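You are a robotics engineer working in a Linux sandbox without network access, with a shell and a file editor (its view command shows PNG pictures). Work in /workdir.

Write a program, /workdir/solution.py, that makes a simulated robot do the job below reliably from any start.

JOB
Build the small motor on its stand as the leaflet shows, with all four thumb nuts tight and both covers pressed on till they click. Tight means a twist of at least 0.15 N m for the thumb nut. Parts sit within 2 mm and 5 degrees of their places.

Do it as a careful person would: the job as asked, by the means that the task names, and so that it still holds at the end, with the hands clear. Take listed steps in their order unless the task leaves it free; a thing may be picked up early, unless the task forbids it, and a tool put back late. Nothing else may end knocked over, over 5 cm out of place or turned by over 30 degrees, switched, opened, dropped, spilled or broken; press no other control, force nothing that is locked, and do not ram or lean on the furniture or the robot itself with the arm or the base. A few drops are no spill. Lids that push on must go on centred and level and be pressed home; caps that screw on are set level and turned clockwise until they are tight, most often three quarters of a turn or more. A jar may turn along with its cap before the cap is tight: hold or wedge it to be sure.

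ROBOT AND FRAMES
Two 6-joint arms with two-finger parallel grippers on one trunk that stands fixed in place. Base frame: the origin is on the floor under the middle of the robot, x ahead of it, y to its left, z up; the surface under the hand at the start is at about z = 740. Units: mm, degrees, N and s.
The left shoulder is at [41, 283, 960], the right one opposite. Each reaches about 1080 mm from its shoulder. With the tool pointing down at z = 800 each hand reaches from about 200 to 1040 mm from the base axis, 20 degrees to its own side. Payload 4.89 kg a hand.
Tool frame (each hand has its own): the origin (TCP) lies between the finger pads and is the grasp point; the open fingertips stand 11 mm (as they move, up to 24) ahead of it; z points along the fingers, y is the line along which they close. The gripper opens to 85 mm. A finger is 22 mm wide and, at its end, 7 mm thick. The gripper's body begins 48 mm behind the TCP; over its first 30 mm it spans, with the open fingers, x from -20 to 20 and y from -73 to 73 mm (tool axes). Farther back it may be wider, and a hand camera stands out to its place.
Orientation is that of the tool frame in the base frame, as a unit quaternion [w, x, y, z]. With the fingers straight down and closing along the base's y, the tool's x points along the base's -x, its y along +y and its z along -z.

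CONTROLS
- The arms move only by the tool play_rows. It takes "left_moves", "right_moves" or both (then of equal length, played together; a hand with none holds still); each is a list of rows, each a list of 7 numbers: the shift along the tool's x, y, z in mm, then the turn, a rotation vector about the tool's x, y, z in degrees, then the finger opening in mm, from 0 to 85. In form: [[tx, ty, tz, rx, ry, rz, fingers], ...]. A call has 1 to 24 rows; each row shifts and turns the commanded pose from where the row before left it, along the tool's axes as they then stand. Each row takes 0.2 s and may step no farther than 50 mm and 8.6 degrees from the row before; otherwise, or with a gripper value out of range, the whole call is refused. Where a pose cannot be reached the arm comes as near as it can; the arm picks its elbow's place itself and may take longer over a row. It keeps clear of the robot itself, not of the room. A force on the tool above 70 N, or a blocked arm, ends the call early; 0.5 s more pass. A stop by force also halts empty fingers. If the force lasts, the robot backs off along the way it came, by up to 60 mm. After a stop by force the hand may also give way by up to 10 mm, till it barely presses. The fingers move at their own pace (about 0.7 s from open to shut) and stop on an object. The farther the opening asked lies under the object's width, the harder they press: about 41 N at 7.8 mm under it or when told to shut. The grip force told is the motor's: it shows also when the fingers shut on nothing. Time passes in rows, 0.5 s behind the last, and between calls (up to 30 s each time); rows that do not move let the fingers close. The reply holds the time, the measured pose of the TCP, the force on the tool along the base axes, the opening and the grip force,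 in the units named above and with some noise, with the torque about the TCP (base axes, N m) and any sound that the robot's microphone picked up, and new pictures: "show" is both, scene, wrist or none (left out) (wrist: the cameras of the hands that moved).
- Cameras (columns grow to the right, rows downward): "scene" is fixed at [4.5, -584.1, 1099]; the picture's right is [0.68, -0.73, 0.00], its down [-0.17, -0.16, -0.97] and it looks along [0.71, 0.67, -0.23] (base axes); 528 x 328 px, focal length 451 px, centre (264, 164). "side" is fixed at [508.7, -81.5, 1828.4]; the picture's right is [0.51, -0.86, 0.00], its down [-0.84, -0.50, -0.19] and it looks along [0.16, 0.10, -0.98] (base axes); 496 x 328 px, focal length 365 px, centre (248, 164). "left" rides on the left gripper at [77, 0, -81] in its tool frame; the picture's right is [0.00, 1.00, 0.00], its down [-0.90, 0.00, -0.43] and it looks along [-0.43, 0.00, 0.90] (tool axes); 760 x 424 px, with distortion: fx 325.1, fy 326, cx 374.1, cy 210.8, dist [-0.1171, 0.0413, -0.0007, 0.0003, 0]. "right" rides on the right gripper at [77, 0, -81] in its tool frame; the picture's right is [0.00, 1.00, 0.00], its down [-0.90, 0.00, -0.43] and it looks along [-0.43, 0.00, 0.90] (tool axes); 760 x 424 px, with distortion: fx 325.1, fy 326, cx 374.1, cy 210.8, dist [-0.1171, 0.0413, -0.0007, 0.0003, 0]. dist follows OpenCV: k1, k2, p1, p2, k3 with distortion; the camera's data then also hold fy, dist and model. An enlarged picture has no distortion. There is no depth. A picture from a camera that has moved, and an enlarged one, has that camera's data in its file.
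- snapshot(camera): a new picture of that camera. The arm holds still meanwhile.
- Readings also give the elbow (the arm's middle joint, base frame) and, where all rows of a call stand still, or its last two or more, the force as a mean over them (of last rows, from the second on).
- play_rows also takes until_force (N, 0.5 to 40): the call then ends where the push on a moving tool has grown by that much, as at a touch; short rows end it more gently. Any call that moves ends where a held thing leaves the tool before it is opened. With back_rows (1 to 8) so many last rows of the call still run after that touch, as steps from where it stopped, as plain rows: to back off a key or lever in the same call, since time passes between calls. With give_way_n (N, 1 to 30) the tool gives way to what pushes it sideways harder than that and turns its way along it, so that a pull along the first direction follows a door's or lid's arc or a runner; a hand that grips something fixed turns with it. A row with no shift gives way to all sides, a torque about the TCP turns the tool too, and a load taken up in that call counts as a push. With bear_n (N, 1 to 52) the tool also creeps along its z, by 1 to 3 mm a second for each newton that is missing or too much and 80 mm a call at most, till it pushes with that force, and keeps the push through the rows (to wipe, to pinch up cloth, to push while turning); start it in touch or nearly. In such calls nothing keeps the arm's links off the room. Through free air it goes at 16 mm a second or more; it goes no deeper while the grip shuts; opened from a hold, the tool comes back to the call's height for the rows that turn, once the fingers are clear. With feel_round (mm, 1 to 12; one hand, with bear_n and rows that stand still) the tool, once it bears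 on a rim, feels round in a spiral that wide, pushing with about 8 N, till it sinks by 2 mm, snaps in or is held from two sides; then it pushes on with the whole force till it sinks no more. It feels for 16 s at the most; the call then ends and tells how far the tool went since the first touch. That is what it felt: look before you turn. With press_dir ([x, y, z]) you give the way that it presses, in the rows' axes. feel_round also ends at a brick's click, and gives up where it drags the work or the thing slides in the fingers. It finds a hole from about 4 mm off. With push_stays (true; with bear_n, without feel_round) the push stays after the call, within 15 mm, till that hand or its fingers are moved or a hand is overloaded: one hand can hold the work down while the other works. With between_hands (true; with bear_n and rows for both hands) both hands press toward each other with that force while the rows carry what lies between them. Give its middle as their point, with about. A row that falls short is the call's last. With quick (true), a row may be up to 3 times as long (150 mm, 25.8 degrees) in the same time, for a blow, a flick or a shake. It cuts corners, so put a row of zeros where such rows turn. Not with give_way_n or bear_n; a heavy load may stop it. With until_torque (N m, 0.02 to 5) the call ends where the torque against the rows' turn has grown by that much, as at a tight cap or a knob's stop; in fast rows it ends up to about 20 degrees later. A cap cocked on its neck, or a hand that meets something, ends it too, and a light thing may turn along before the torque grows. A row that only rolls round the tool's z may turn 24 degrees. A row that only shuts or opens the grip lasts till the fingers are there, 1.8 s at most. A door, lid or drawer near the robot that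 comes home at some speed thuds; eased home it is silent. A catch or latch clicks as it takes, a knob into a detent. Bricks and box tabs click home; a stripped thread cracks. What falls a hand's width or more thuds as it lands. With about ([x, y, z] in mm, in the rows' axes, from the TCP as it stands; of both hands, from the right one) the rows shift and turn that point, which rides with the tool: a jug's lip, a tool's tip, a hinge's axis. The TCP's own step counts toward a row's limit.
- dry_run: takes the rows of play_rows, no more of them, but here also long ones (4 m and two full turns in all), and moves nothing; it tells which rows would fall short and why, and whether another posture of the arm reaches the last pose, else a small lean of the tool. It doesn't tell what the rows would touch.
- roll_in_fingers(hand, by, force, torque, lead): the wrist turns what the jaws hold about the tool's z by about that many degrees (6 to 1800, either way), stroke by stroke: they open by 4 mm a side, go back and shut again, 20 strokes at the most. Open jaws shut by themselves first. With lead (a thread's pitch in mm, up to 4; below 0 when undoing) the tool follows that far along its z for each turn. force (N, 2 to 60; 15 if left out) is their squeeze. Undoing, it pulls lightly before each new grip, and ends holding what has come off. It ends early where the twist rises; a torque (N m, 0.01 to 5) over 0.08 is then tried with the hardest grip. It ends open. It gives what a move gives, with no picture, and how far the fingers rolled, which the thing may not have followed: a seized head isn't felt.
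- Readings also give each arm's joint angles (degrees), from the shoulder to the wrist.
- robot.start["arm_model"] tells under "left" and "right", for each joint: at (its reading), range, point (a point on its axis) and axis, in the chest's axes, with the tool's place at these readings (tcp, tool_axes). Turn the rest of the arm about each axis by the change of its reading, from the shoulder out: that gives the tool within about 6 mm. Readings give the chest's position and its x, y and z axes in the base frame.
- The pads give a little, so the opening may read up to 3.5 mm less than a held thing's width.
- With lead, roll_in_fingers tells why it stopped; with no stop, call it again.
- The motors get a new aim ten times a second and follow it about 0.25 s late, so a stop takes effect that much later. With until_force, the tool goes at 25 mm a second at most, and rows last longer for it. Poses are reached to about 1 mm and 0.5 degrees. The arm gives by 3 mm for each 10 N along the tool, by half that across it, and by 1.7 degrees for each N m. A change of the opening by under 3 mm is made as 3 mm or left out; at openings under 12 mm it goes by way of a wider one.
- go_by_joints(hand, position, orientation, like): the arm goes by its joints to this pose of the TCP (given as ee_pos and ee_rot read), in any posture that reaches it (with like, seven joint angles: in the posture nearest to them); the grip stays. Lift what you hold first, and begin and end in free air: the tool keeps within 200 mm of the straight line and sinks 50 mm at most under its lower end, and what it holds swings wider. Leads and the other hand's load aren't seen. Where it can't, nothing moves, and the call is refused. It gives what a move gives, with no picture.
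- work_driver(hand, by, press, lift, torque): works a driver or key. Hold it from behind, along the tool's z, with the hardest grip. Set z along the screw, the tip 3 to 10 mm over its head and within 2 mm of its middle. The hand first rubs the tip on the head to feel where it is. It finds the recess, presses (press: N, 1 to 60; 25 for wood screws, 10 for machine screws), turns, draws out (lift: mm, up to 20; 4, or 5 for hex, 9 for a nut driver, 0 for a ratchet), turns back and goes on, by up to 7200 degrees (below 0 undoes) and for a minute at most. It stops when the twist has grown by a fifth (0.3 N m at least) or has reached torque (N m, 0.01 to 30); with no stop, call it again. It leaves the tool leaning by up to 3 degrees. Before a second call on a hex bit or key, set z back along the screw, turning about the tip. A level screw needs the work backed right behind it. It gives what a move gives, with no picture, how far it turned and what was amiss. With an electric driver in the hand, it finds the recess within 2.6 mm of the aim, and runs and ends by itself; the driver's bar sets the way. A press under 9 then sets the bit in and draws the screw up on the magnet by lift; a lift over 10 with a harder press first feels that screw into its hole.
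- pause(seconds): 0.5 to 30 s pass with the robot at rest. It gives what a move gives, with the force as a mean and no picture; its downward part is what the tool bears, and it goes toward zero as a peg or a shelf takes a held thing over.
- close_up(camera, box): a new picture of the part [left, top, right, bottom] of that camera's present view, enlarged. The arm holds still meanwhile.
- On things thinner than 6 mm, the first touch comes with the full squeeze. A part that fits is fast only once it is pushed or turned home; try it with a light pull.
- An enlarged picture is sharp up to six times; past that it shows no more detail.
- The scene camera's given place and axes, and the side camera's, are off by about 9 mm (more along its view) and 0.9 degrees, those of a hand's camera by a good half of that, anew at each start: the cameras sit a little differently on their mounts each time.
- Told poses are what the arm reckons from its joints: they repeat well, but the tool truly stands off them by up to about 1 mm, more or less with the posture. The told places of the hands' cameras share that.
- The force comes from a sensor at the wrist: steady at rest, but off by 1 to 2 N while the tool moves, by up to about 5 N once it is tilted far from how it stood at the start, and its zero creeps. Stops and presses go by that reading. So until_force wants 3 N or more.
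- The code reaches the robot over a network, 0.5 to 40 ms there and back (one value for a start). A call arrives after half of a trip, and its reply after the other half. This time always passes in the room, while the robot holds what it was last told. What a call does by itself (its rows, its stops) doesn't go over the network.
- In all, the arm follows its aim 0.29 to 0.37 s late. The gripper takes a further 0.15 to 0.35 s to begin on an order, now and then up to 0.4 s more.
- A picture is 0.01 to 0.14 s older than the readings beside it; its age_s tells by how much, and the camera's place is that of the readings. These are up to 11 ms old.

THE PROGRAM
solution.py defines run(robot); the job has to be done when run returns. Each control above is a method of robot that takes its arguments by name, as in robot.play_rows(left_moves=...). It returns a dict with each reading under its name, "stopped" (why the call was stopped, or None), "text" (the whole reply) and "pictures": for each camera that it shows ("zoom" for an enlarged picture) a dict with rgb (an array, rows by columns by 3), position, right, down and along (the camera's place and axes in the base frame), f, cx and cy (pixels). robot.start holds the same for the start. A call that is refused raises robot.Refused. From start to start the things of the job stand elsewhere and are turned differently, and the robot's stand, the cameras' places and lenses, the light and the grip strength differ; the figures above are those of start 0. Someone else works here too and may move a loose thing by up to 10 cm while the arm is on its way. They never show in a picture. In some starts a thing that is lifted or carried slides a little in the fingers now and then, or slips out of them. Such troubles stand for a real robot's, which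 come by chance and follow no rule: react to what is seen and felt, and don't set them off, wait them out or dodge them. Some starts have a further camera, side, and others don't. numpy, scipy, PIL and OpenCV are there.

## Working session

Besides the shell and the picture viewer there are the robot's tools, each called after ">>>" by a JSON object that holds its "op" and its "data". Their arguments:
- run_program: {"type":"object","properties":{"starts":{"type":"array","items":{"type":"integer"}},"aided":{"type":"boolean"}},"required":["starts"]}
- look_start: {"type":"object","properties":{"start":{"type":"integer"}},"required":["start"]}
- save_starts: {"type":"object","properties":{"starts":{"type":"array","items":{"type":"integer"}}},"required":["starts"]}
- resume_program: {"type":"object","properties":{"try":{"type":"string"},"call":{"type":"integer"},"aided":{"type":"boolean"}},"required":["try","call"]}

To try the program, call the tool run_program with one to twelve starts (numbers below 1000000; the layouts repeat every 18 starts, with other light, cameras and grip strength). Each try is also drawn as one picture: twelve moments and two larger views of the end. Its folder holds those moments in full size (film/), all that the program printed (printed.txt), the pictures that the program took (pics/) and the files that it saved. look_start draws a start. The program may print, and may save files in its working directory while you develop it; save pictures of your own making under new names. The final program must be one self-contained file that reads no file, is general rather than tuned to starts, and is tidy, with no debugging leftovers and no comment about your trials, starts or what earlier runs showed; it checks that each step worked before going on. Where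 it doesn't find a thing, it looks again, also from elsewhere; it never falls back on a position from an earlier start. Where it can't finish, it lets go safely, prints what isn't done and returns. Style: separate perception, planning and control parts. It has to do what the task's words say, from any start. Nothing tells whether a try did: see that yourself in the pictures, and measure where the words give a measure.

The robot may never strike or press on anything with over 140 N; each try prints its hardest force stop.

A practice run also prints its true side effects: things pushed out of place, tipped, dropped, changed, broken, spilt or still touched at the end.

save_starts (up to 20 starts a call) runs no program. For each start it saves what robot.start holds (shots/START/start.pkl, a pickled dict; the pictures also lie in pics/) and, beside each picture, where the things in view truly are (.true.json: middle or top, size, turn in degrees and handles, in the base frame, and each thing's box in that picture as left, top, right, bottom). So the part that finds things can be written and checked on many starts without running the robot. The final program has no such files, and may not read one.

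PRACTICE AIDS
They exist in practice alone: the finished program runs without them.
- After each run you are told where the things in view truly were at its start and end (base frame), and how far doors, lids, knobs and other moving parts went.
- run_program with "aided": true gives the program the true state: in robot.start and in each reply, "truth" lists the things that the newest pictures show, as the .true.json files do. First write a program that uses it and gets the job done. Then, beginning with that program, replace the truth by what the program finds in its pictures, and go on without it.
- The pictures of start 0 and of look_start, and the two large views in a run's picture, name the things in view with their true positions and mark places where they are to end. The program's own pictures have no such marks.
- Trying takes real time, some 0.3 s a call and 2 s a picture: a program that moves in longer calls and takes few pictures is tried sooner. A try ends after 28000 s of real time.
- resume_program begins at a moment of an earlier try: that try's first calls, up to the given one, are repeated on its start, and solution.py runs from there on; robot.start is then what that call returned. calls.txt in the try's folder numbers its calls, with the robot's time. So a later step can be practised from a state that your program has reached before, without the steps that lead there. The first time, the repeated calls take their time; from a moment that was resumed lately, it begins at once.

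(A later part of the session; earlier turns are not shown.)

>>> {"op": "run_program", "data": {"starts": [0,1,2,3,4,5,6,7,8,9,10,11], "aided": true}}

```text
start 0: the program ran to its end; ended at 396 s after 207 calls; force stops 0; side effects: none; picture: runs/022_start0/film.png
truly, at the start (base frame, mm): ball bearing middle [567.0, -41.0, 745.0], turned 26.0 degrees; finned stator middle [737.0, 394.0, 772.0], turned -17.0 degrees; motor rotor middle [570.0, 223.0, 806.0], turned -127.0 degrees; ball bearing middle [582.0, 116.0, 745.0], turned -163.0 degrees; rear end shield middle [839.0, -100.0, 751.0], turned -90.0 degrees; spacer sleeve middle [808.0, -314.0, 746.0], turned 121.0 degrees; spacer sleeve middle [862.0, 113.0, 746.0], turned -128.0 degrees; spacer sleeve middle [885.0, 56.0, 746.0], turned 59.0 degrees; spacer sleeve middle [533.0, 57.0, 746.0], turned 161.0 degrees; encoder wheel middle [682.0, -260.0, 747.0], turned -139.0 degrees; run capacitor middle [727.0, 309.0, 753.0], turned -89.0 degrees; terminal block middle [700.0, 269.0, 752.0], turned -19.0 degrees; thumb nut middle [644.0, -133.0, 745.0], turned 153.0 degrees; thumb nut middle [644.0, -86.0, 745.0], turned 78.0 degrees; thumb nut middle [630.0, -176.0, 745.0], turned -109.0 degrees; thumb nut middle [731.0, -155.0, 745.0], turned -176.0 degrees
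truly, at the end (base frame, mm): ball bearing middle [567.0, -41.0, 745.0], turned 26.0 degrees; finned stator middle [737.0, 394.0, 772.0], turned -17.0 degrees; motor rotor middle [570.0, 223.0, 806.0], turned -127.0 degrees; ball bearing middle [582.0, 116.0, 745.0], turned -163.0 degrees; rear end shield middle [839.0, -100.0, 751.0], turned -90.0 degrees; spacer sleeve middle [808.0, -314.0, 746.0], turned 121.0 degrees; spacer sleeve middle [862.0, 113.0, 746.0], turned -128.0 degrees; spacer sleeve middle [885.0, 56.0, 746.0], turned 59.0 degrees; spacer sleeve middle [725.0, -48.0, 746.0], turned -135.0 degrees; encoder wheel middle [682.0, -260.0, 747.0], turned -139.0 degrees; run capacitor middle [730.0, 310.0, 753.0], turned -88.0 degrees; terminal block middle [630.0, 198.0, 749.0], turned -29.0 degrees; thumb nut middle [644.0, -133.0, 745.0], turned 153.0 degrees; thumb nut middle [644.0, -86.0, 745.0], turned 78.0 degrees; thumb nut middle [630.0, -176.0, 745.0], turned -109.0 degrees; thumb nut middle [731.0, -155.0, 745.0], turned -176.0 degrees
[('spacer sleeve', [90], 2, []), ('terminal block', [90], 3, ['terminal block'])]

start 1: the program ran to its end; ended at 436 s after 209 calls; force stops 0; side effects: none; picture: runs/022_start1/film.png
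truly, at the start (base frame, mm): ball bearing middle [731.0, -44.0, 745.0], turned -51.0 degrees; finned stator middle [901.0, 454.0, 772.0], turned -106.0 degrees; motor rotor middle [772.0, 476.0, 806.0], turned -133.0 degrees; ball bearing middle [725.0, 296.0, 745.0], turned 51.0 degrees; rear end shield middle [809.0, -190.0, 751.0], turned -88.0 degrees; spacer sleeve middle [886.0, -39.0, 746.0], turned 146.0 degrees; spacer sleeve middle [557.0, -211.0, 746.0], turned 170.0 degrees; spacer sleeve middle [630.0, -205.0, 746.0], turned 152.0 degrees; spacer sleeve middle [606.0, -103.0, 746.0], turned 160.0 degrees; encoder wheel middle [636.0, -260.0, 747.0], turned 109.0 degrees; run capacitor middle [612.0, 3.0, 753.0], turned 74.0 degrees; terminal block middle [586.0, 113.0, 752.0], turned -165.0 degrees; thumb nut middle [891.0, 225.0, 745.0], turned 84.0 degrees; thumb nut middle [788.0, -85.0, 745.0], turned -164.0 degrees; thumb nut middle [730.0, 220.0, 745.0], turned -50.0 degrees; thumb nut middle [668.0, -57.0, 745.0], turned -84.0 degrees
truly, at the end (base frame, mm): ball bearing middle [731.0, -44.0, 745.0], turned -51.0 degrees; finned stator middle [901.0, 454.0, 772.0], turned -106.0 degrees; motor rotor middle [772.0, 476.0, 806.0], turned -133.0 degrees; ball bearing middle [725.0, 296.0, 745.0], turned 51.0 degrees; rear end shield middle [809.0, -190.0, 751.0], turned -88.0 degrees; spacer sleeve middle [886.0, -39.0, 746.0], turned 146.0 degrees; spacer sleeve middle [557.0, -211.0, 746.0], turned 170.0 degrees; spacer sleeve middle [631.0, -203.0, 746.0], turned 152.0 degrees; spacer sleeve middle [606.0, -103.0, 746.0], turned 160.0 degrees; encoder wheel middle [691.0, -282.0, 747.0], turned 89.0 degrees; run capacitor middle [612.0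, 3.0, 753.0], turned 74.0 degrees; terminal block middle [586.0, 113.0, 752.0], turned -165.0 degrees; thumb nut middle [891.0, 225.0, 745.0], turned 84.0 degrees; thumb nut middle [788.0, -85.0, 745.0], turned -164.0 degrees; thumb nut middle [730.0, 220.0, 745.0], turned -50.0 degrees; thumb nut middle [668.0, -57.0, 745.0], turned -84.0 degrees
[('encoder cover', [180], 3, []), ('encoder wheel', [124], 2, [])]

start 2: the program ran to its end; ended at 339 s after 144 calls; force stops 0; side effects: none; picture: runs/022_start2/film.png
truly, at the start (base frame, mm): ball bearing middle [819.0, 266.0, 745.0], turned -38.0 degrees; finned stator middle [838.0, 522.0, 772.0], turned -169.0 degrees; motor rotor middle [603.0, 514.0, 806.0], turned 69.0 degrees; ball bearing middle [546.0, 109.0, 745.0], turned 123.0 degrees; rear end shield middle [616.0, -149.0, 751.0], turned -117.0 degrees; spacer sleeve middle [646.0, 266.0, 746.0], turned 138.0 degrees; spacer sleeve middle [624.0, -353.0, 746.0], turned 73.0 degrees; spacer sleeve middle [728.0, -276.0, 746.0], turned -150.0 degrees; spacer sleeve middle [924.0, -53.0, 746.0], turned 132.0 degrees; encoder wheel middle [572.0, 36.0, 747.0], turned 94.0 degrees; run capacitor middle [878.0, 391.0, 753.0], turned 130.0 degrees; terminal block middle [686.0, 314.0, 752.0], turned 20.0 degrees; thumb nut middle [866.0, 125.0, 745.0], turned -172.0 degrees; thumb nut middle [752.0, -39.0, 745.0], turned -84.0 degrees; thumb nut middle [793.0, 33.0, 745.0], turned 53.0 degrees; thumb nut middle [662.0, 33.0, 745.0], turned -105.0 degrees
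truly, at the end (base frame, mm): ball bearing middle [819.0, 266.0, 745.0], turned -38.0 degrees; finned stator middle [838.0, 522.0, 772.0], turned -169.0 degrees; motor rotor middle [603.0, 514.0, 806.0], turned 69.0 degrees; ball bearing middle [546.0, 109.0, 745.0], turned 123.0 degrees; rear end shield middle [616.0, -149.0, 751.0], turned -117.0 degrees; spacer sleeve middle [646.0, 266.0, 746.0], turned 138.0 degrees; spacer sleeve middle [624.0, -353.0, 746.0], turned 73.0 degrees; spacer sleeve middle [728.0, -276.0, 746.0], turned -150.0 degrees; spacer sleeve middle [924.0, -53.0, 746.0], turned 132.0 degrees; encoder wheel middle [572.0, 36.0, 747.0], turned 94.0 degrees; run capacitor middle [607.0, 401.0, 753.0], turned -90.0 degrees; terminal block middle [686.0, 314.0, 752.0], turned 20.0 degrees; thumb nut middle [866.0, 125.0, 745.0], turned -172.0 degrees; thumb nut middle [752.0, -39.0, 745.0], turned -84.0 degrees; thumb nut middle [793.0, 33.0, 745.0], turned 53.0 degrees; thumb nut middle [662.0, 33.0, 745.0], turned -105.0 degrees
[('terminal box lid', [90], 1, []), ('capacitor', [90], 1, [])]

start 3: the program ran to its end; ended at 352 s after 185 calls; force stops 0; side effects: wm rotor on the floor; picture: runs/022_start3/film.png
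truly, at the start (base frame, mm): ball bearing middle [851.0, 176.0, 745.0], turned -174.0 degrees; finned stator middle [713.0, 445.0, 772.0], turned -70.0 degrees; motor rotor middle [630.0, 157.0, 806.0], turned -119.0 degrees; ball bearing middle [567.0, 67.0, 745.0], turned 165.0 degrees; rear end shield middle [810.0, -204.0, 751.0], turned -23.0 degrees; spacer sleeve middle [732.0, -117.0, 746.0], turned 101.0 degrees; spacer sleeve middle [598.0, -40.0, 746.0], turned -38.0 degrees; spacer sleeve middle [681.0, 157.0, 746.0], turned -95.0 degrees; spacer sleeve middle [577.0, -221.0, 746.0], turned 154.0 degrees; encoder wheel middle [777.0, -79.0, 747.0], turned 147.0 degrees; run capacitor middle [582.0, -96.0, 753.0], turned -137.0 degrees; terminal block middle [595.0, 383.0, 752.0], turned 130.0 degrees; thumb nut middle [716.0, 199.0, 745.0], turned -74.0 degrees; thumb nut middle [736.0, -380.0, 745.0], turned 125.0 degrees; thumb nut middle [692.0, -117.0, 745.0], turned -50.0 degrees; thumb nut middle [735.0, -296.0, 745.0], turned -61.0 degrees
truly, at the end (base frame, mm): 
[('rotor', [90], 1, ['rotor']), ('spacer sleeve', [90], 1, ['rotor'])]

start 4: the program ran to its end; ended at 291 s after 144 calls; force stops 0; side effects: none; picture: runs/022_start4/film.png
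truly, at the start (base frame, mm): ball bearing middle [968.0, 35.0, 745.0], turned 96.0 degrees; finned stator middle [885.0, 382.0, 772.0], turned 32.0 degrees; motor rotor middle [764.0, 395.0, 806.0], turned 180.0 degrees; ball bearing middle [967.0, 250.0, 745.0], turned 27.0 degrees; rear end shield middle [912.0, -148.0, 751.0], turned 22.0 degrees; spacer sleeve middle [736.0, -385.0, 746.0], turned -54.0 degrees; spacer sleeve middle [630.0, -294.0, 746.0], turned -35.0 degrees; spacer sleeve middle [816.0, -375.0, 746.0], turned -122.0 degrees; spacer sleeve middle [665.0, -151.0, 746.0], turned -9.0 degrees; encoder wheel middle [917.0, -345.0, 747.0], turned -151.0 degrees; run capacitor middle [785.0, 194.0, 753.0], turned 138.0 degrees; terminal block middle [652.0, 115.0, 752.0], turned -108.0 degrees; thumb nut middle [683.0, 21.0, 745.0], turned 2.0 degrees; thumb nut middle [809.0, -230.0, 745.0], turned -13.0 degrees; thumb nut middle [885.0, -238.0, 745.0], turned -9.0 degrees; thumb nut middle [711.0, -108.0, 745.0], turned 72.0 degrees
truly, at the end (base frame, mm): ball bearing middle [968.0, 35.0, 745.0], turned 96.0 degrees; finned stator middle [885.0, 382.0, 772.0], turned 32.0 degrees; motor rotor middle [764.0, 395.0, 806.0], turned 180.0 degrees; ball bearing middle [767.0, 298.0, 745.0], turned 19.0 degrees; rear end shield middle [912.0, -148.0, 751.0], turned 22.0 degrees; spacer sleeve middle [736.0, -385.0, 746.0], turned -54.0 degrees; spacer sleeve middle [630.0, -294.0, 746.0], turned -35.0 degrees; spacer sleeve middle [816.0, -375.0, 746.0], turned -122.0 degrees; spacer sleeve middle [665.0, -151.0, 746.0], turned -9.0 degrees; encoder wheel middle [917.0, -345.0, 747.0], turned -151.0 degrees; run capacitor middle [785.0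, 194.0, 753.0], turned 138.0 degrees; terminal block middle [652.0, 115.0, 752.0], turned -108.0 degrees; thumb nut middle [692.0, 240.0, 745.0], turned -178.0 degrees; thumb nut middle [809.0, -230.0, 745.0], turned -13.0 degrees; thumb nut middle [885.0, -238.0, 745.0], turned -9.0 degrees; thumb nut middle [711.0, -108.0, 745.0], turned 72.0 degrees
[('thumb nut', [90], 1, []), ('bearing', [], 0, [])]

start 5: the program ran to its end; ended at 259 s after 119 calls; force stops 0; side effects: none; picture: runs/022_start5/film.png
truly, at the start (base frame, mm): ball bearing middle [779.0, 327.0, 745.0], turned 71.0 degrees; finned stator middle [853.0, 475.0, 772.0], turned -99.0 degrees; motor rotor middle [688.0, 282.0, 806.0], turned 162.0 degrees; ball bearing middle [626.0, 221.0, 745.0], turned -20.0 degrees; rear end shield middle [883.0, -153.0, 751.0], turned 84.0 degrees; spacer sleeve middle [936.0, 32.0, 746.0], turned -161.0 degrees; spacer sleeve middle [833.0, 188.0, 746.0], turned -52.0 degrees; spacer sleeve middle [691.0, -198.0, 746.0], turned -78.0 degrees; encoder wheel middle [619.0, -293.0, 747.0], turned 15.0 degrees; run capacitor middle [744.0, 269.0, 753.0], turned -108.0 degrees; terminal block middle [629.0, 51.0, 752.0], turned -160.0 degrees; thumb nut middle [647.0, -86.0, 745.0], turned -25.0 degrees; thumb nut middle [720.0, -274.0, 745.0], turned 158.0 degrees; thumb nut middle [720.0, -112.0, 745.0], turned 44.0 degrees; thumb nut middle [703.0, -45.0, 745.0], turned 108.0 degrees; encoder cover middle [617.0, -14.0, 758.0], turned -17.0 degrees
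truly, at the end (base frame, mm): ball bearing middle [779.0, 327.0, 745.0], turned 71.0 degrees; finned stator middle [853.0, 475.0, 772.0], turned -99.0 degrees; motor rotor middle [688.0, 282.0, 806.0], turned 162.0 degrees; ball bearing middle [626.0, 221.0, 745.0], turned -20.0 degrees; rear end shield middle [883.0, -153.0, 751.0], turned 84.0 degrees; spacer sleeve middle [936.0, 32.0, 746.0], turned -161.0 degrees; spacer sleeve middle [833.0, 188.0, 746.0], turned -52.0 degrees; spacer sleeve middle [833.0, -16.0, 746.0], turned 13.0 degrees; spacer sleeve middle [691.0, -198.0, 746.0], turned -78.0 degrees; encoder wheel middle [619.0, -293.0, 747.0], turned 15.0 degrees; run capacitor middle [744.0, 269.0, 753.0], turned -108.0 degrees; terminal block middle [644.0, 391.0, 752.0], turned 90.0 degrees; thumb nut middle [647.0, -86.0, 745.0], turned -25.0 degrees; thumb nut middle [720.0, -274.0, 745.0], turned 158.0 degrees; thumb nut middle [720.0, -112.0, 745.0], turned 44.0 degrees; thumb nut middle [703.0, -45.0, 745.0], turned 108.0 degrees
[('terminal block', [90], 1, []), ('terminal box lid', [90], 1, [])]

start 6: the program ran to its end; ended at 739 s after 332 calls; force stops 0; side effects: wm wheel on the floor; picture: runs/022_start6/film.png
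truly, at the start (base frame, mm): ball bearing middle [656.0, 302.0, 745.0], turned 132.0 degrees; finned stator middle [734.0, 471.0, 772.0], turned -85.0 degrees; motor rotor middle [988.0, 275.0, 806.0], turned -119.0 degrees; ball bearing middle [853.0, 440.0, 745.0], turned 44.0 degrees; rear end shield middle [997.0, 12.0, 751.0], turned 53.0 degrees; spacer sleeve middle [843.0, -20.0, 746.0], turned -117.0 degrees; spacer sleeve middle [847.0, 85.0, 746.0], turned 3.0 degrees; spacer sleeve middle [641.0, 90.0, 746.0], turned -87.0 degrees; spacer sleeve middle [979.0, 199.0, 746.0], turned -170.0 degrees; encoder wheel middle [736.0, 70.0, 747.0], turned -38.0 degrees; run capacitor middle [834.0, 359.0, 753.0], turned 87.0 degrees; terminal block middle [660.0, 175.0, 752.0], turned 59.0 degrees; thumb nut middle [729.0, -192.0, 745.0], turned -20.0 degrees; thumb nut middle [824.0, 33.0, 745.0], turned 155.0 degrees; thumb nut middle [644.0, -119.0, 745.0], turned 30.0 degrees; thumb nut middle [760.0, 17.0, 745.0], turned 176.0 degrees
truly, at the end (base frame, mm): ball bearing middle [656.0, 302.0, 745.0], turned 132.0 degrees; finned stator middle [734.0, 471.0, 772.0], turned -85.0 degrees; motor rotor middle [988.0, 275.0, 806.0], turned -119.0 degrees; ball bearing middle [853.0, 440.0, 745.0], turned 44.0 degrees; rear end shield middle [997.0, 12.0, 751.0], turned 53.0 degrees; spacer sleeve middle [843.0, -20.0, 746.0], turned -117.0 degrees; spacer sleeve middle [847.0, 85.0, 746.0], turned 3.0 degrees; spacer sleeve middle [641.0, 90.0, 746.0], turned -87.0 degrees; spacer sleeve middle [979.0, 199.0, 746.0], turned -170.0 degrees; encoder wheel middle [439.0, -123.0, 7.0], turned -172.0 degrees; run capacitor middle [834.0, 359.0, 753.0],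 turned 87.0 degrees; terminal block middle [660.0, 175.0, 752.0], turned 59.0 degrees; thumb nut middle [729.0, -192.0, 745.0], turned -20.0 degrees; thumb nut middle [824.0, 33.0, 745.0], turned 155.0 degrees; thumb nut middle [644.0, -119.0, 745.0], turned 30.0 degrees; thumb nut middle [760.0, 17.0, 745.0], turned 176.0 degrees
[('encoder wheel', [], 0, ['encoder wheel']), ('encoder cover', [180], 3, ['encoder wheel'])]

start 7: the program ran to its end; ended at 242 s after 121 calls; force stops 0; side effects: none; picture: runs/022_start7/film.png
truly, at the start (base frame, mm): ball bearing middle [650.0, 569.0, 745.0], turned 162.0 degrees; finned stator middle [798.0, 486.0, 772.0], turned 84.0 degrees; motor rotor middle [752.0, 287.0, 806.0], turned 169.0 degrees; ball bearing middle [652.0, -46.0, 745.0], turned 84.0 degrees; rear end shield middle [777.0, -49.0, 751.0], turned -143.0 degrees; spacer sleeve middle [575.0, -208.0, 746.0], turned -83.0 degrees; spacer sleeve middle [626.0, -242.0, 746.0], turned 2.0 degrees; spacer sleeve middle [937.0, -82.0, 746.0], turned -80.0 degrees; spacer sleeve middle [832.0, 46.0, 746.0], turned -84.0 degrees; encoder wheel middle [559.0, 77.0, 747.0], turned -28.0 degrees; run capacitor middle [580.0, 327.0, 753.0], turned -151.0 degrees; terminal block middle [637.0, 342.0, 752.0], turned 89.0 degrees; thumb nut middle [685.0, -91.0, 745.0], turned -78.0 degrees; thumb nut middle [580.0, -38.0, 745.0], turned 31.0 degrees; thumb nut middle [576.0, 138.0, 745.0], turned -151.0 degrees; thumb nut middle [831.0, -177.0, 745.0], turned 67.0 degrees
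truly, at the end (base frame, mm): ball bearing middle [650.0, 569.0, 745.0], turned 162.0 degrees; finned stator middle [798.0, 486.0, 772.0], turned 84.0 degrees; motor rotor middle [752.0, 287.0, 806.0], turned 169.0 degrees; ball bearing middle [652.0, -46.0, 745.0], turned 84.0 degrees; rear end shield middle [777.0, -49.0, 751.0], turned -143.0 degrees; spacer sleeve middle [575.0, -208.0, 746.0], turned -83.0 degrees; spacer sleeve middle [604.0, -129.0, 746.0], turned 90.0 degrees; spacer sleeve middle [937.0, -82.0, 746.0], turned -80.0 degrees; spacer sleeve middle [832.0, 46.0, 746.0], turned -84.0 degrees; encoder wheel middle [559.0, 77.0, 747.0], turned -28.0 degrees; run capacitor middle [669.0, 464.0, 753.0], turned 0.0 degrees; terminal block middle [637.0, 342.0, 752.0], turned 89.0 degrees; thumb nut middle [685.0, -91.0, 745.0], turned -78.0 degrees; thumb nut middle [580.0, -38.0, 745.0], turned 31.0 degrees; thumb nut middle [576.0, 138.0, 745.0], turned -151.0 degrees; thumb nut middle [831.0, -177.0, 745.0], turned 67.0 degrees
[('capacitor', [90], 1, []), ('spacer sleeve', [90], 1, [])]

start 8: the program ran to its end; ended at 343 s after 170 calls; force stops 0; side effects: none; picture: runs/022_start8/film.png
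truly, at the start (base frame, mm): ball bearing middle [976.0, 85.0, 745.0], turned -103.0 degrees; finned stator middle [687.0, 132.0, 772.0], turned -163.0 degrees; motor rotor middle [969.0, 181.0, 806.0], turned 140.0 degrees; ball bearing middle [809.0, -27.0, 745.0], turned 147.0 degrees; rear end shield middle [905.0, -90.0, 751.0], turned -95.0 degrees; spacer sleeve middle [976.0, -110.0, 746.0], turned -152.0 degrees; spacer sleeve middle [858.0, 233.0, 746.0], turned -180.0 degrees; spacer sleeve middle [739.0, -15.0, 746.0], turned 48.0 degrees; spacer sleeve middle [679.0, 42.0, 746.0], turned -171.0 degrees; encoder wheel middle [784.0, -216.0, 747.0], turned -95.0 degrees; run capacitor middle [813.0, 249.0, 753.0], turned -175.0 degrees; terminal block middle [733.0, 349.0, 752.0], turned 176.0 degrees; thumb nut middle [861.0, -173.0, 745.0], turned 94.0 degrees; thumb nut middle [778.0, -117.0, 745.0], turned 135.0 degrees; thumb nut middle [994.0, 32.0, 745.0], turned -132.0 degrees; thumb nut middle [820.0, -334.0, 745.0], turned -83.0 degrees
truly, at the end (base frame, mm): ball bearing middle [976.0, 85.0, 745.0], turned -103.0 degrees; finned stator middle [687.0, 132.0, 772.0], turned -163.0 degrees; motor rotor middle [969.0, 181.0, 806.0], turned 140.0 degrees; ball bearing middle [809.0, -27.0, 745.0], turned 147.0 degrees; rear end shield middle [905.0, -90.0, 751.0], turned -95.0 degrees; spacer sleeve middle [976.0, -110.0, 746.0], turned -152.0 degrees; spacer sleeve middle [714.0, 250.0, 746.0], turned -1.0 degrees; spacer sleeve middle [739.0, -15.0, 746.0], turned 48.0 degrees; spacer sleeve middle [679.0, 42.0, 746.0], turned -171.0 degrees; encoder wheel middle [784.0, -216.0, 747.0], turned -95.0 degrees; run capacitor middle [813.0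, 249.0, 753.0], turned -175.0 degrees; terminal block middle [733.0, 349.0, 752.0], turned 176.0 degrees; thumb nut middle [861.0, -173.0, 745.0], turned 94.0 degrees; thumb nut middle [778.0, -117.0, 745.0], turned 135.0 degrees; thumb nut middle [994.0, 32.0, 745.0], turned -132.0 degrees; thumb nut middle [820.0, -334.0, 745.0], turned -83.0 degrees
[('spacer sleeve', [90], 1, []), ('encoder cover', [180], 3, [])]

start 9: the program ran to its end; ended at 244 s after 115 calls; force stops 0; side effects: none; picture: runs/022_start9/film.png
truly, at the start (base frame, mm): ball bearing middle [732.0, 369.0, 745.0], turned -41.0 degrees; finned stator middle [945.0, 408.0, 772.0], turned -23.0 degrees; motor rotor middle [795.0, 359.0, 806.0], turned 165.0 degrees; ball bearing middle [905.0, 215.0, 745.0], turned -58.0 degrees; rear end shield middle [957.0, -241.0, 751.0], turned 105.0 degrees; spacer sleeve middle [981.0, 80.0, 746.0], turned 97.0 degrees; spacer sleeve middle [695.0, -182.0, 746.0], turned -178.0 degrees; spacer sleeve middle [665.0, -10.0, 746.0], turned 45.0 degrees; spacer sleeve middle [617.0, 112.0, 746.0], turned 131.0 degrees; encoder wheel middle [717.0, -50.0, 747.0], turned -61.0 degrees; run capacitor middle [780.0, 436.0, 753.0], turned -178.0 degrees; terminal block middle [754.0, 269.0, 752.0], turned 131.0 degrees; thumb nut middle [676.0, 255.0, 745.0], turned 160.0 degrees; thumb nut middle [769.0, -142.0, 745.0], turned -129.0 degrees; thumb nut middle [947.0, 8.0, 745.0], turned 153.0 degrees; thumb nut middle [792.0, -191.0, 745.0], turned 133.0 degrees
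truly, at the end (base frame, mm): 
[('bearing', [], 0, []), ('terminal box lid', [], 0, [])]

start 10: the program ran to its end; ended at 373 s after 163 calls; force stops 0; side effects: none; picture: runs/022_start10/film.png
truly, at the start (base frame, mm): ball bearing middle [762.0, 310.0, 745.0], turned -147.0 degrees; finned stator middle [785.0, 464.0, 772.0], turned 0.0 degrees; motor rotor middle [668.0, 211.0, 806.0], turned -114.0 degrees; ball bearing middle [538.0, 87.0, 745.0], turned 91.0 degrees; rear end shield middle [870.0, -288.0, 751.0], turned -106.0 degrees; spacer sleeve middle [599.0, 178.0, 746.0], turned 72.0 degrees; spacer sleeve middle [525.0, -341.0, 746.0], turned -48.0 degrees; spacer sleeve middle [559.0, -139.0, 746.0], turned -82.0 degrees; spacer sleeve middle [643.0, -151.0, 746.0], turned -43.0 degrees; encoder wheel middle [727.0, -128.0, 747.0], turned -109.0 degrees; run capacitor middle [647.0, 354.0, 753.0], turned -33.0 degrees; terminal block middle [495.0, 132.0, 752.0], turned 43.0 degrees; thumb nut middle [580.0, -94.0, 745.0], turned 51.0 degrees; thumb nut middle [819.0, 131.0, 745.0], turned -119.0 degrees; thumb nut middle [655.0, -240.0, 745.0], turned 28.0 degrees; thumb nut middle [648.0, -101.0, 745.0], turned -140.0 degrees
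truly, at the end (base frame, mm): ball bearing middle [762.0, 310.0, 745.0], turned -147.0 degrees; finned stator middle [785.0, 464.0, 772.0], turned 0.0 degrees; motor rotor middle [521.0, 431.0, 760.0], turned 15.0 degrees; ball bearing middle [538.0, 87.0, 745.0], turned 91.0 degrees; rear end shield middle [870.0, -288.0, 751.0], turned -106.0 degrees; spacer sleeve middle [525.0, -341.0, 746.0], turned -48.0 degrees; spacer sleeve middle [559.0, -139.0, 746.0], turned -82.0 degrees; spacer sleeve middle [643.0, -151.0, 746.0], turned -43.0 degrees; encoder wheel middle [727.0, -128.0, 747.0], turned -109.0 degrees; run capacitor middle [647.0, 354.0, 753.0], turned -33.0 degrees; terminal block middle [495.0, 132.0, 752.0], turned 43.0 degrees; thumb nut middle [580.0, -94.0, 745.0], turned 51.0 degrees; thumb nut middle [819.0, 131.0, 745.0], turned -119.0 degrees; thumb nut middle [655.0, -240.0, 745.0], turned 28.0 degrees; thumb nut middle [648.0, -101.0, 745.0], turned -140.0 degrees; encoder cover middle [695.0, -400.0, 758.0], turned -22.0 degrees
[('terminal box lid', [180], 2, []), ('rotor', [], 0, ['rotor'])]

start 11: the program ran to its end; ended at 289 s after 146 calls; force stops 0; side effects: none; picture: runs/022_start11/film.png
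truly, at the start (base frame, mm): ball bearing middle [886.0, 183.0, 745.0], turned -34.0 degrees; finned stator middle [817.0, 428.0, 772.0], turned 158.0 degrees; motor rotor middle [714.0, 210.0, 806.0], turned 81.0 degrees; ball bearing middle [590.0, 11.0, 745.0], turned -131.0 degrees; rear end shield middle [837.0, -203.0, 751.0], turned -122.0 degrees; spacer sleeve middle [668.0, -216.0, 746.0], turned 79.0 degrees; spacer sleeve middle [585.0, -152.0, 746.0], turned 7.0 degrees; spacer sleeve middle [714.0, -250.0, 746.0], turned 128.0 degrees; encoder wheel middle [845.0, 38.0, 747.0], turned -178.0 degrees; run capacitor middle [604.0, -81.0, 753.0], turned 78.0 degrees; terminal block middle [565.0, 475.0, 752.0], turned 80.0 degrees; thumb nut middle [883.0, 103.0, 745.0], turned 137.0 degrees; thumb nut middle [692.0, -90.0, 745.0], turned 137.0 degrees; thumb nut middle [653.0, -329.0, 745.0], turned 2.0 degrees; thumb nut middle [697.0, -316.0, 745.0], turned 138.0 degrees; encoder cover middle [607.0, -258.0, 758.0], turned -41.0 degrees
truly, at the end (base frame, mm): 
[('encoder cover', [90], 2, []), ('thumb nut', [90], 1, [])]
```

```bash
cd /workdir; for s in 0 3 10; do echo "== $s"; awk '/CHECKPOINT ready/{f=1} f' runs/022_start$s/log.txt | grep -vE "CHECKPOINT|missing \(\) clues|clues \(\)" | cut -c1-210 | head -70; done
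```

```text
== 0
[31] plan spacer sleeve LAYS right lean 36.00 width 12.90 depth 9.00 tilt 0.00 0.00 <[524.09  57.92 769.28] r[  0. -36.   0.]> <[711.04 -49.57 769.28] r[  0. -36.   0.]> 22.97
[34]  on bench <[533.87  56.82 741.08] r[0. 0. 0.]> 0.87 144
[37]  on bench <[532.77  56.83 741.08] r[0. 0. 0.]> 0.83 144
[39]  shut 12.80 [0.5 1.1 0.3] [-0.35 -0.28 -0.33]
[40]  gripped [ 0.3   0.02 -0.01  0.    0.    0.  ] 0.48 144
[47] looked [721.26 -49.41] missing (spacer sleeve) clues ((spacer sleeve [761. -22. 746.]) (spacer sleeve [687.  73. 754.]) (spacer sleeve [763. -21. 744.]))
[54]  inspected spacer sleeve [760.87 -22.38 746.  ] 3 views (<[766.14 -22.76 746.97] r[125.02  -3.12 126.68]> 90.75 0.83 437 True)
[54]   -> (<[753.85 -21.59 746.42] r[ -2.2  -89.98  -2.25]> 90.00 False)
[54] TUMBLED spacer sleeve (90) missing ()
[54] plan spacer sleeve LAYS right lean 42 width 12.87 depth 3.00 tilt 90.00 21.15 <[746.44 -21.22 767.52] r[ -1.04 -41.99  -2.7 ]> <[735.42 -49.57 768.33] r[ 0.   26.85  0.  ]> 9.16
[58]  on bench <[764.09 -23.27 747.5 ] r[-125.76    3.22  125.76]> 0.88 144
[60]  shut 11.90 [0.8 0.7 0.1] [-0.42  0.06 -0.47]
[61]  gripped [-0.01 -0.03  0.37  0.    0.31  0.  ] 0.66 99
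[62] TROUBLE spacer sleeve it slipped out of the fingers at [737.42 -38.73 928.38] 
[64] looked [737.42 -38.73] missing (spacer sleeve) clues ((spacer sleeve [894. -25. 746.]) (spacer sleeve [688.  73. 754.]) (spacer sleeve [897. -23. 745.]))
[71]  inspected spacer sleeve [893.91 -25.24 746.  ] 3 views (<[893.76 -19.21 747.28] r[ 68.78  69.12 -69.21]> 89.61 0.76 402 True)
[71]   -> (<[893.46 -18.63 746.42] r[ 69.07  69.4  -69.03]> 90.00 False)
[71] plan spacer sleeve LAYS right lean 42 width 12.87 depth 3.00 tilt 90.00 21.15 <[893.57 -38.06 767.52] r[ 32.96 -32.79  85.88]> <[735.42 -49.57 768.33] r[ 0.   26.85 -0.  ]> 8.82
[76]  on bench <[893.74 -20.01 747.5 ] r[ 68.93  69.49 -68.89]> 0.79 144
[78]  shut 11.90 [-1.   0.2  1.2] [-0.03 -0.02  0.88]
[79]  gripped [ 0.23 -0.01 -0.06  0.    0.16  0.  ] 0.49 97
[81]  load [ 0.06  0.01  0.   -0.    0.    0.  ] 0.81 97
[84]  set down [0.21 0.84 0.08] [0.4 0.3 1. ]
[93]  inspected spacer sleeve [720.58 -49.57 749.09] 3 views (<[725.82 -48.39 740.91] r[-0.35 -0.18 -0.  ]> 0.39 0.90 432 True)
[93]   -> (<[725.5  -47.78 740.  ] r[ 0. -0. -0.]> 0.00 True)
[93] RESULT (spacer sleeve (90) 2 ())
[93] plan terminal block LAYS left lean 36.00 width 20.00 depth 17.00 tilt 0.00 0.00 <[699.19 262.9  773.94] r[ 22.07 -31.3   67.91]> <[666.03 253.55 773.94] r[ -46.66  -12.5  -143.59]> 34.07
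[96]  on bench <[700.82 270.16 739.17] r[  0.     0.   161.62]> 0.79 234
[99]  on bench <[700.51 269.81 739.17] r[  0.    0.  161.1]> 0.81 233
[101]  shut 20.00 [ 2.3  0.6 -0.2] [ 0.64  0.19 -0.37]
[102]  gripped [-0.04 -0.06 -0.03  0.    0.   -0.07] 0.73 230
[103] TROUBLE in tumble it slipped out of the fingers
[105] looked [692.25 261.23] missing (terminal block) clues ((terminal block [713. 270. 748.]))
[112]  inspected terminal block [712.88 269.98 747.61] 3 views (<[720.77 264.16 748.53] r[ 56.91 -86.27 -87.38]> 89.88 0.59 647 True)
[112]   -> (<[720.77 264.16 749.  ] r[79.04 51.2  51.2 ]> 90.00 False)
[112] TUMBLED terminal block (90) missing ()
[112] plan terminal block LAYS left lean 0 width 24.00 depth 12 tilt 90.00 90.00 <[709.46 269.23 767.13] r[-0.   -0.   65.87]> <[660.65 250.44 767.13] r[  0.   0. -30.]> -0.50
[114]  on bench <[720.97 264.67 748.17] r[78.72 51.91 51.91]> 0.55 212
[117]  on bench <[720.79 264.14 748.17] r[78.59 52.19 52.19]> 0.64 180
[119]  shut 25.20 [-0.2 -0.4  0.5] [-0.48 -0.18 -0.16]
[120]  gripped [ 0.32  0.14 -0.35  0.   -0.13  0.  ] 0.81 143
[122]  load [-0.23  0.17 -0.22  0.04  0.12 -0.32] 0.87 142
[123] TROUBLE terminal block it slipped out of the fingers at [659.85 250.1  841.67] 
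[126] looked [659.85 250.1 ] missing (terminal block) clues ((terminal block [632. 198. 748.]))
[133]  inspected terminal block [631.95 198.33 748.09] 3 views (<[636.19 209.32 749.06] r[-86.49  23.16 -23.13]> 91.26 0.66 636 True)
[133]   -> (<[636.19 209.32 749.  ] r[ -29.26 -110.63  110.63]> 90.00 False)
[133] plan terminal block LAYS left lean -10 width 24.00 depth 12 tilt 90.00 90.00 <[629.38 198.93 767.55] r[  2.59   9.78 -29.55]> <[659.97 250.84 767.55] r[  2.62   9.77 -29.92]> 6.47
[135]  on bench <[636.05 208.14 748.17] r[ -28.71 -111.02  111.02]> 0.67 168
[138]  on bench <[635.57 208.52 748.17] r[ -28.53 -111.15  111.15]> 0.63 199
[139] TROUBLE terminal block something was in the way at [628.9  198.03 774.17] 
[142] looked [628.9  198.03] missing (terminal block) clues ((terminal block [633. 199. 748.]))
[149]  inspected terminal block [632.6  199.34 747.97] 3 views (<[636.08 209.17 748.8 ] r[-85.93  22.78 -23.73]> 91.93 0.64 634 True)
[149]   -> (<[636.09 209.17 749.  ] r[ -29.42 -110.52  110.52]> 90.00 False)
[149] plan terminal block LAYS left lean -10 width 24.00 depth 12 tilt 90.00 90.00 <[629.24 198.81 767.55] r[  2.6    9.77 -29.73]> <[659.97 250.84 767.55] r[  2.62   9.77 -29.92]> 6.47
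[151]  on bench <[636.32 208.55 748.17] r[ -29.16 -110.7   110.7 ]> 0.62 169
[154]  on bench <[635.62 208.55 748.17] r[ -28.69 -111.03  111.03]> 0.66 199
[155] TROUBLE terminal block something was in the way at [628.9  197.89 774.36] 
[158] looked [628.9  197.89] missing (terminal block) clues ((terminal block [633. 199. 748.]))
[160] looked [650.62 100.42] missing (terminal block) clues ((terminal block [632. 200. 748.]))
[162] looked [720.62 240.42] missing (terminal block) clues ((terminal block [631. 199. 748.]))
[164] looked [530.62 250.42] missing (terminal block) clues ((terminal block [634. 195. 748.]))
[166] looked [730.62 300.42] missing (terminal block) clues ((terminal block [632. 197. 748.]))
[173]  inspected terminal block [678.52  86.14 794.05] 3 views (<[678.2   72.88 782.89] r[-68.92  69.37  70.04]> 89.67 0.82 198 False)
[177] looked [530.62 -49.58] missing (terminal block) clues ((terminal block [632. 200. 748.]))
[185] looked [720.62 520.42] missing (terminal block) clues ((terminal block [636. 205. 748.]))
[206] RESULT (terminal block (90) 3 (terminal block))
[207] END real 1080.32 cpu 73.10
== 3
[31] plan rotor LAYS left lean 36.00 width 10.00 depth 15.00 tilt 0.00 0.00 <[621.69 156.44 883.28] r[  0. -36.   0.]> <[581.99 210.42 883.28] r[  0. -36.   0.]> 22.75
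[33]  on bench <[631.29 157.23 739.59] r[0. 0. 0.]> 0.71 489
[35]  on bench <[631.72 156.79 739.59] r[0. 0. 0.]> 0.60 489
[37]  shut 9.50 [-0.8  1.7 -0.4] [0.14 0.29 0.06]
[38]  gripped [-0.18  0.25  0.4   0.    0.    0.  ] 0.61 465
[46] looked [590.48 208.69] missing (rotor) clues ((rotor [549. 191. 761.]))
[53]  inspected rotor [548.67 191.1  761.21] 3 views (<[596.28 234.21 759.46] r[-101.92  -39.76 -102.59]> 90.41 0.55 1474 True)
[53]   -> (<[596.28 234.21 759.99] r[-102.34  -39.92 -102.27]> 90.00 False)
[53] TUMBLED rotor (90) missing ()
[53] plan rotor LAYS left lean 42 width 39.99 depth 20 tilt 90.00 0.00 <[545.25 187.08 769.39] r[ 15.64 -40.    40.75]> <[610.94 210.41 809.46] r[-0. 48.  0.]> 2.68
[57]  on bench <[596.47 234.19 759.58] r[-102.36  -39.89 -102.29]> 0.59 475
[59]  shut 39.40 [0.5 2.3 0.7] [-0.   -0.63 -0.31]
[60]  gripped [0.09 0.24 0.32 0.   0.09 0.  ] 0.45 190
[61] TROUBLE rotor it slipped out of the fingers at [610.83 209.33 970.49] 
[102] RESULT (rotor (90) 1 (rotor))
[102] plan spacer sleeve LAYS right lean 36.00 width 12.90 depth 9.00 tilt 0.00 0.00 <[ 723.57 -118.08  769.28] r[  4.71 -35.79  14.5 ]> <[ 661.8  -209.62  769.28] r[  0. -36.   0.]> 24.38
[104]  on bench <[ 732.3  -116.52  741.14] r[ 0.  0. 15.]> 0.91 143
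[107]  on bench <[ 731.85 -117.32  741.14] r[ 0.  0. 15.]> 0.87 144
[109]  shut 11.90 [ 0.4 -1.7 -0.5] [-0.44 -0.02 -0.05]
[110]  gripped [ 0.13  0.01 -0.09  0.    0.    0.  ] 0.50 104
[118] looked [ 672.03 -209.78] missing (rotor spacer sleeve) clues ((spacer sleeve [ 625. -266.  746.]) (spacer sleeve [ 625. -266.  745.]) (spacer sleeve [686.  26. 755.]))
[125]  inspected spacer sleeve [ 625.04 -266.43  746.  ] 3 views (<[ 630.35 -269.59  746.07] r[113.64 -24.4  114.07]> 90.22 0.82 416 True)
[125]   -> (<[ 620.54 -264.45  746.42] r[ 19.01  88.54 -19.06]> 90.00 False)
[161] TUMBLED spacer sleeve (90) missing (rotor)
[161] plan spacer sleeve LAYS right lean -48 width 12.87 depth 3.00 tilt 90.00 21.15 <[ 640.2  -273.32  766.26] r[ 10.16  47.26 -22.82]> <[ 648.44 -239.61  769.6 ] r[ -0.   -20.85  -0.  ]> 8.68
[164]  on bench <[ 619.33 -264.07  747.56] r[ 19.06  88.53 -19.1 ]> 0.78 111
[167]  on bench <[ 619.1  -264.77  747.56] r[ 18.94  88.55 -18.98]> 0.87 75
[169]  shut 11.90 [0.  0.5 0.8] [-0.63  1.13 -0.25]
[170]  gripped [ 0.38 -0.02 -0.13  0.    0.1   0.  ] 0.74 61
[172]  load [-0.06  0.04 -0.06  0.02  0.    0.  ] 0.71 62
[175]  set down [ 0.38 -0.38 -0.27] [ 0.3 -0.6  0.1]
[184]  inspected spacer sleeve [ 661.33 -239.61  749.06] 3 views (<[ 660.88 -239.73  740.28] r[-0.02 -0.28 -0.03]> 0.29 0.92 432 True)
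[184]   -> (<[ 661.98 -239.52  740.  ] r[-0.   -0.   -0.03]> 0.00 True)
[184] RESULT (spacer sleeve (90) 1 (rotor))
[185] END real 1017.66 cpu 53.66
== 10
[31] plan terminal box lid LAYS left lean 36.00 width 28.60 depth 16.00 tilt 0.00 0.00 <[489.17 329.53 775.74] r[ 11.1  -34.84  34.15]> <[521.23 289.27 775.74] r[  0. -36.   0.]> 23.50
[33]  on bench <[496.34 335.21 739.2 ] r[ 0.    0.   35.31]> 0.99 161
[36]  on bench <[495.45 334.2  739.2 ] r[ 0.    0.   34.99]> 0.56 277
[38]  shut 28.40 [ 0.4 -0.1 -0.7] [ 0.52 -0.41  0.03]
[39]  gripped [ 0.01  0.32  0.84  0.    0.   -0.37] 0.60 164
[47] looked [530.08 288.44] missing (terminal box lid) clues ((terminal box lid [612. 285. 755.]))
[54]  inspected terminal box lid [612.32 285.27 754.59] 3 views (<[612.   283.92 763.94] r[  0.74   1.78 175.48]> 178.74 0.64 1297 True)
[54]   -> (<[611.88 283.66 766.  ] r[ -0.     0.   175.49]> 180.00 False)
[54] TUMBLED terminal box lid (180) missing ()
[54] plan terminal box lid LAYS left lean 42 width 28.60 depth 12 tilt 180.00 90.00 <[602.95 284.36 768.92] r[ -1.65 -41.98  -4.31]> <[564.15 287.2  778.55] r[-12.56  46.87  28.21]> 4.75
[58]  on bench <[610.6 284.2 765.2] r[ -0.    0.  175.1]> 0.60 378
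[60]  shut 28.40 [ 0.2 -1.9 -0.5] [0.   0.41 0.43]
[61]  gripped [-0.9  -0.16  0.71  0.   -0.26  0.  ] 0.69 134
[63]  load [ 0.06 -0.01  0.31 -0.03 -0.18  0.17] 0.57 141
[66]  set down [0.43 0.53 1.19] [0.9 0.3 1. ]
[75]  inspected terminal box lid [550.36 279.24 768.8 ] 3 views (<[561.55 286.89 768.56] r[-109.17  -30.53 -109.61]> 90.29 0.63 1094 True)
[75]   -> (<[561.55 286.89 769.6 ] r[ 109.49   30.85 -109.49]> 90.00 False)
[75] plan terminal box lid LAYS left lean 30 width 28.60 depth 20 tilt 90.00 21.48 <[544.56 276.5  781.57] r[  8.24 -29.24  30.74]> <[557.82 283.55 773.75] r[-10.08  37.63  28.85]> 3.02
[77]  on bench <[562.17 286.41 768.8 ] r[ 110.38   29.61 -110.38]> 0.95 281
[80]  on bench <[562.59 286.8  768.8 ] r[ 110.42   29.55 -110.42]> 0.85 277
[82]  shut 28.40 [ 0.  -0.2 -0.1] [ 0.21 -0.12 -0.19]
[83]  gripped [-0.13  0.04  0.03  0.    0.08  0.  ] 0.82 125
[85]  load [-0.   -0.08  0.25 -0.02 -0.03  0.08] 0.78 125
[88]  set down [ 0.61  0.59 -0.19] [0.5 0.  1.8]
[97]  inspected terminal box lid [550.36 279.24 762.14] 3 views (<[547.09 277.6  738.14] r[-0.55  0.3  29.93]> 0.62 0.76 1037 True)
[97]   -> (<[547.12 277.74 740.  ] r[ 0.    0.   29.93]> 0.00 True)
[97] RESULT (terminal box lid (180) 2 ())
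[97] plan rotor LAYS left lean 36.00 width 10.00 depth 15.00 tilt 0.00 0.00 <[657.35 208.91 883.28] r[  0. -36.   0.]> <[520.98 409.27 883.28] r[  0. -36.   0.]> 22.74
[99]  on bench <[667.72 210.1  739.2 ] r[0. 0. 0.]> 0.74 488
[101]  on bench <[667.69 210.09 739.2 ] r[0. 0. 0.]> 0.62 490
[103]  shut 9.90 [-0.1 -0.9 -0.4] [-0.15 -0.15  0.14]
[104]  gripped [-0.06 -0.08  0.74  0.    0.    0.  ] 0.63 492
[113] looked [531.03 410.39] missing (rotor) clues ((rotor [522. 429. 762.]))
[120]  inspected rotor [522.03 429.17 761.81] 3 views (<[539.24 367.42 757.42] r[-80.38  60.56  81.26]> 89.38 0.45 1474 True)
[122] looked [480.07 489.05] missing (rotor) clues ((rotor [523. 428. 762.]))
[129]  inspected rotor [522.65 427.69 762.01] 3 views (<[539.22 367.49 757.09] r[-80.34  60.56  81.3 ]> 89.34 0.43 1481 True)
[131] looked [670.07 469.05] missing (rotor) clues ((rotor [522. 424. 762.]))
[133] looked [480.07 199.05] missing (rotor) clues ((rotor [522. 431. 762.]))
[137] looked [670.07 189.05] missing (rotor) clues ((rotor [524. 426. 762.]))
[162] TUMBLED rotor () missing (rotor)
[162] RESULT (rotor () 0 (rotor))
[163] END real 1060.80 cpu 111.45
```

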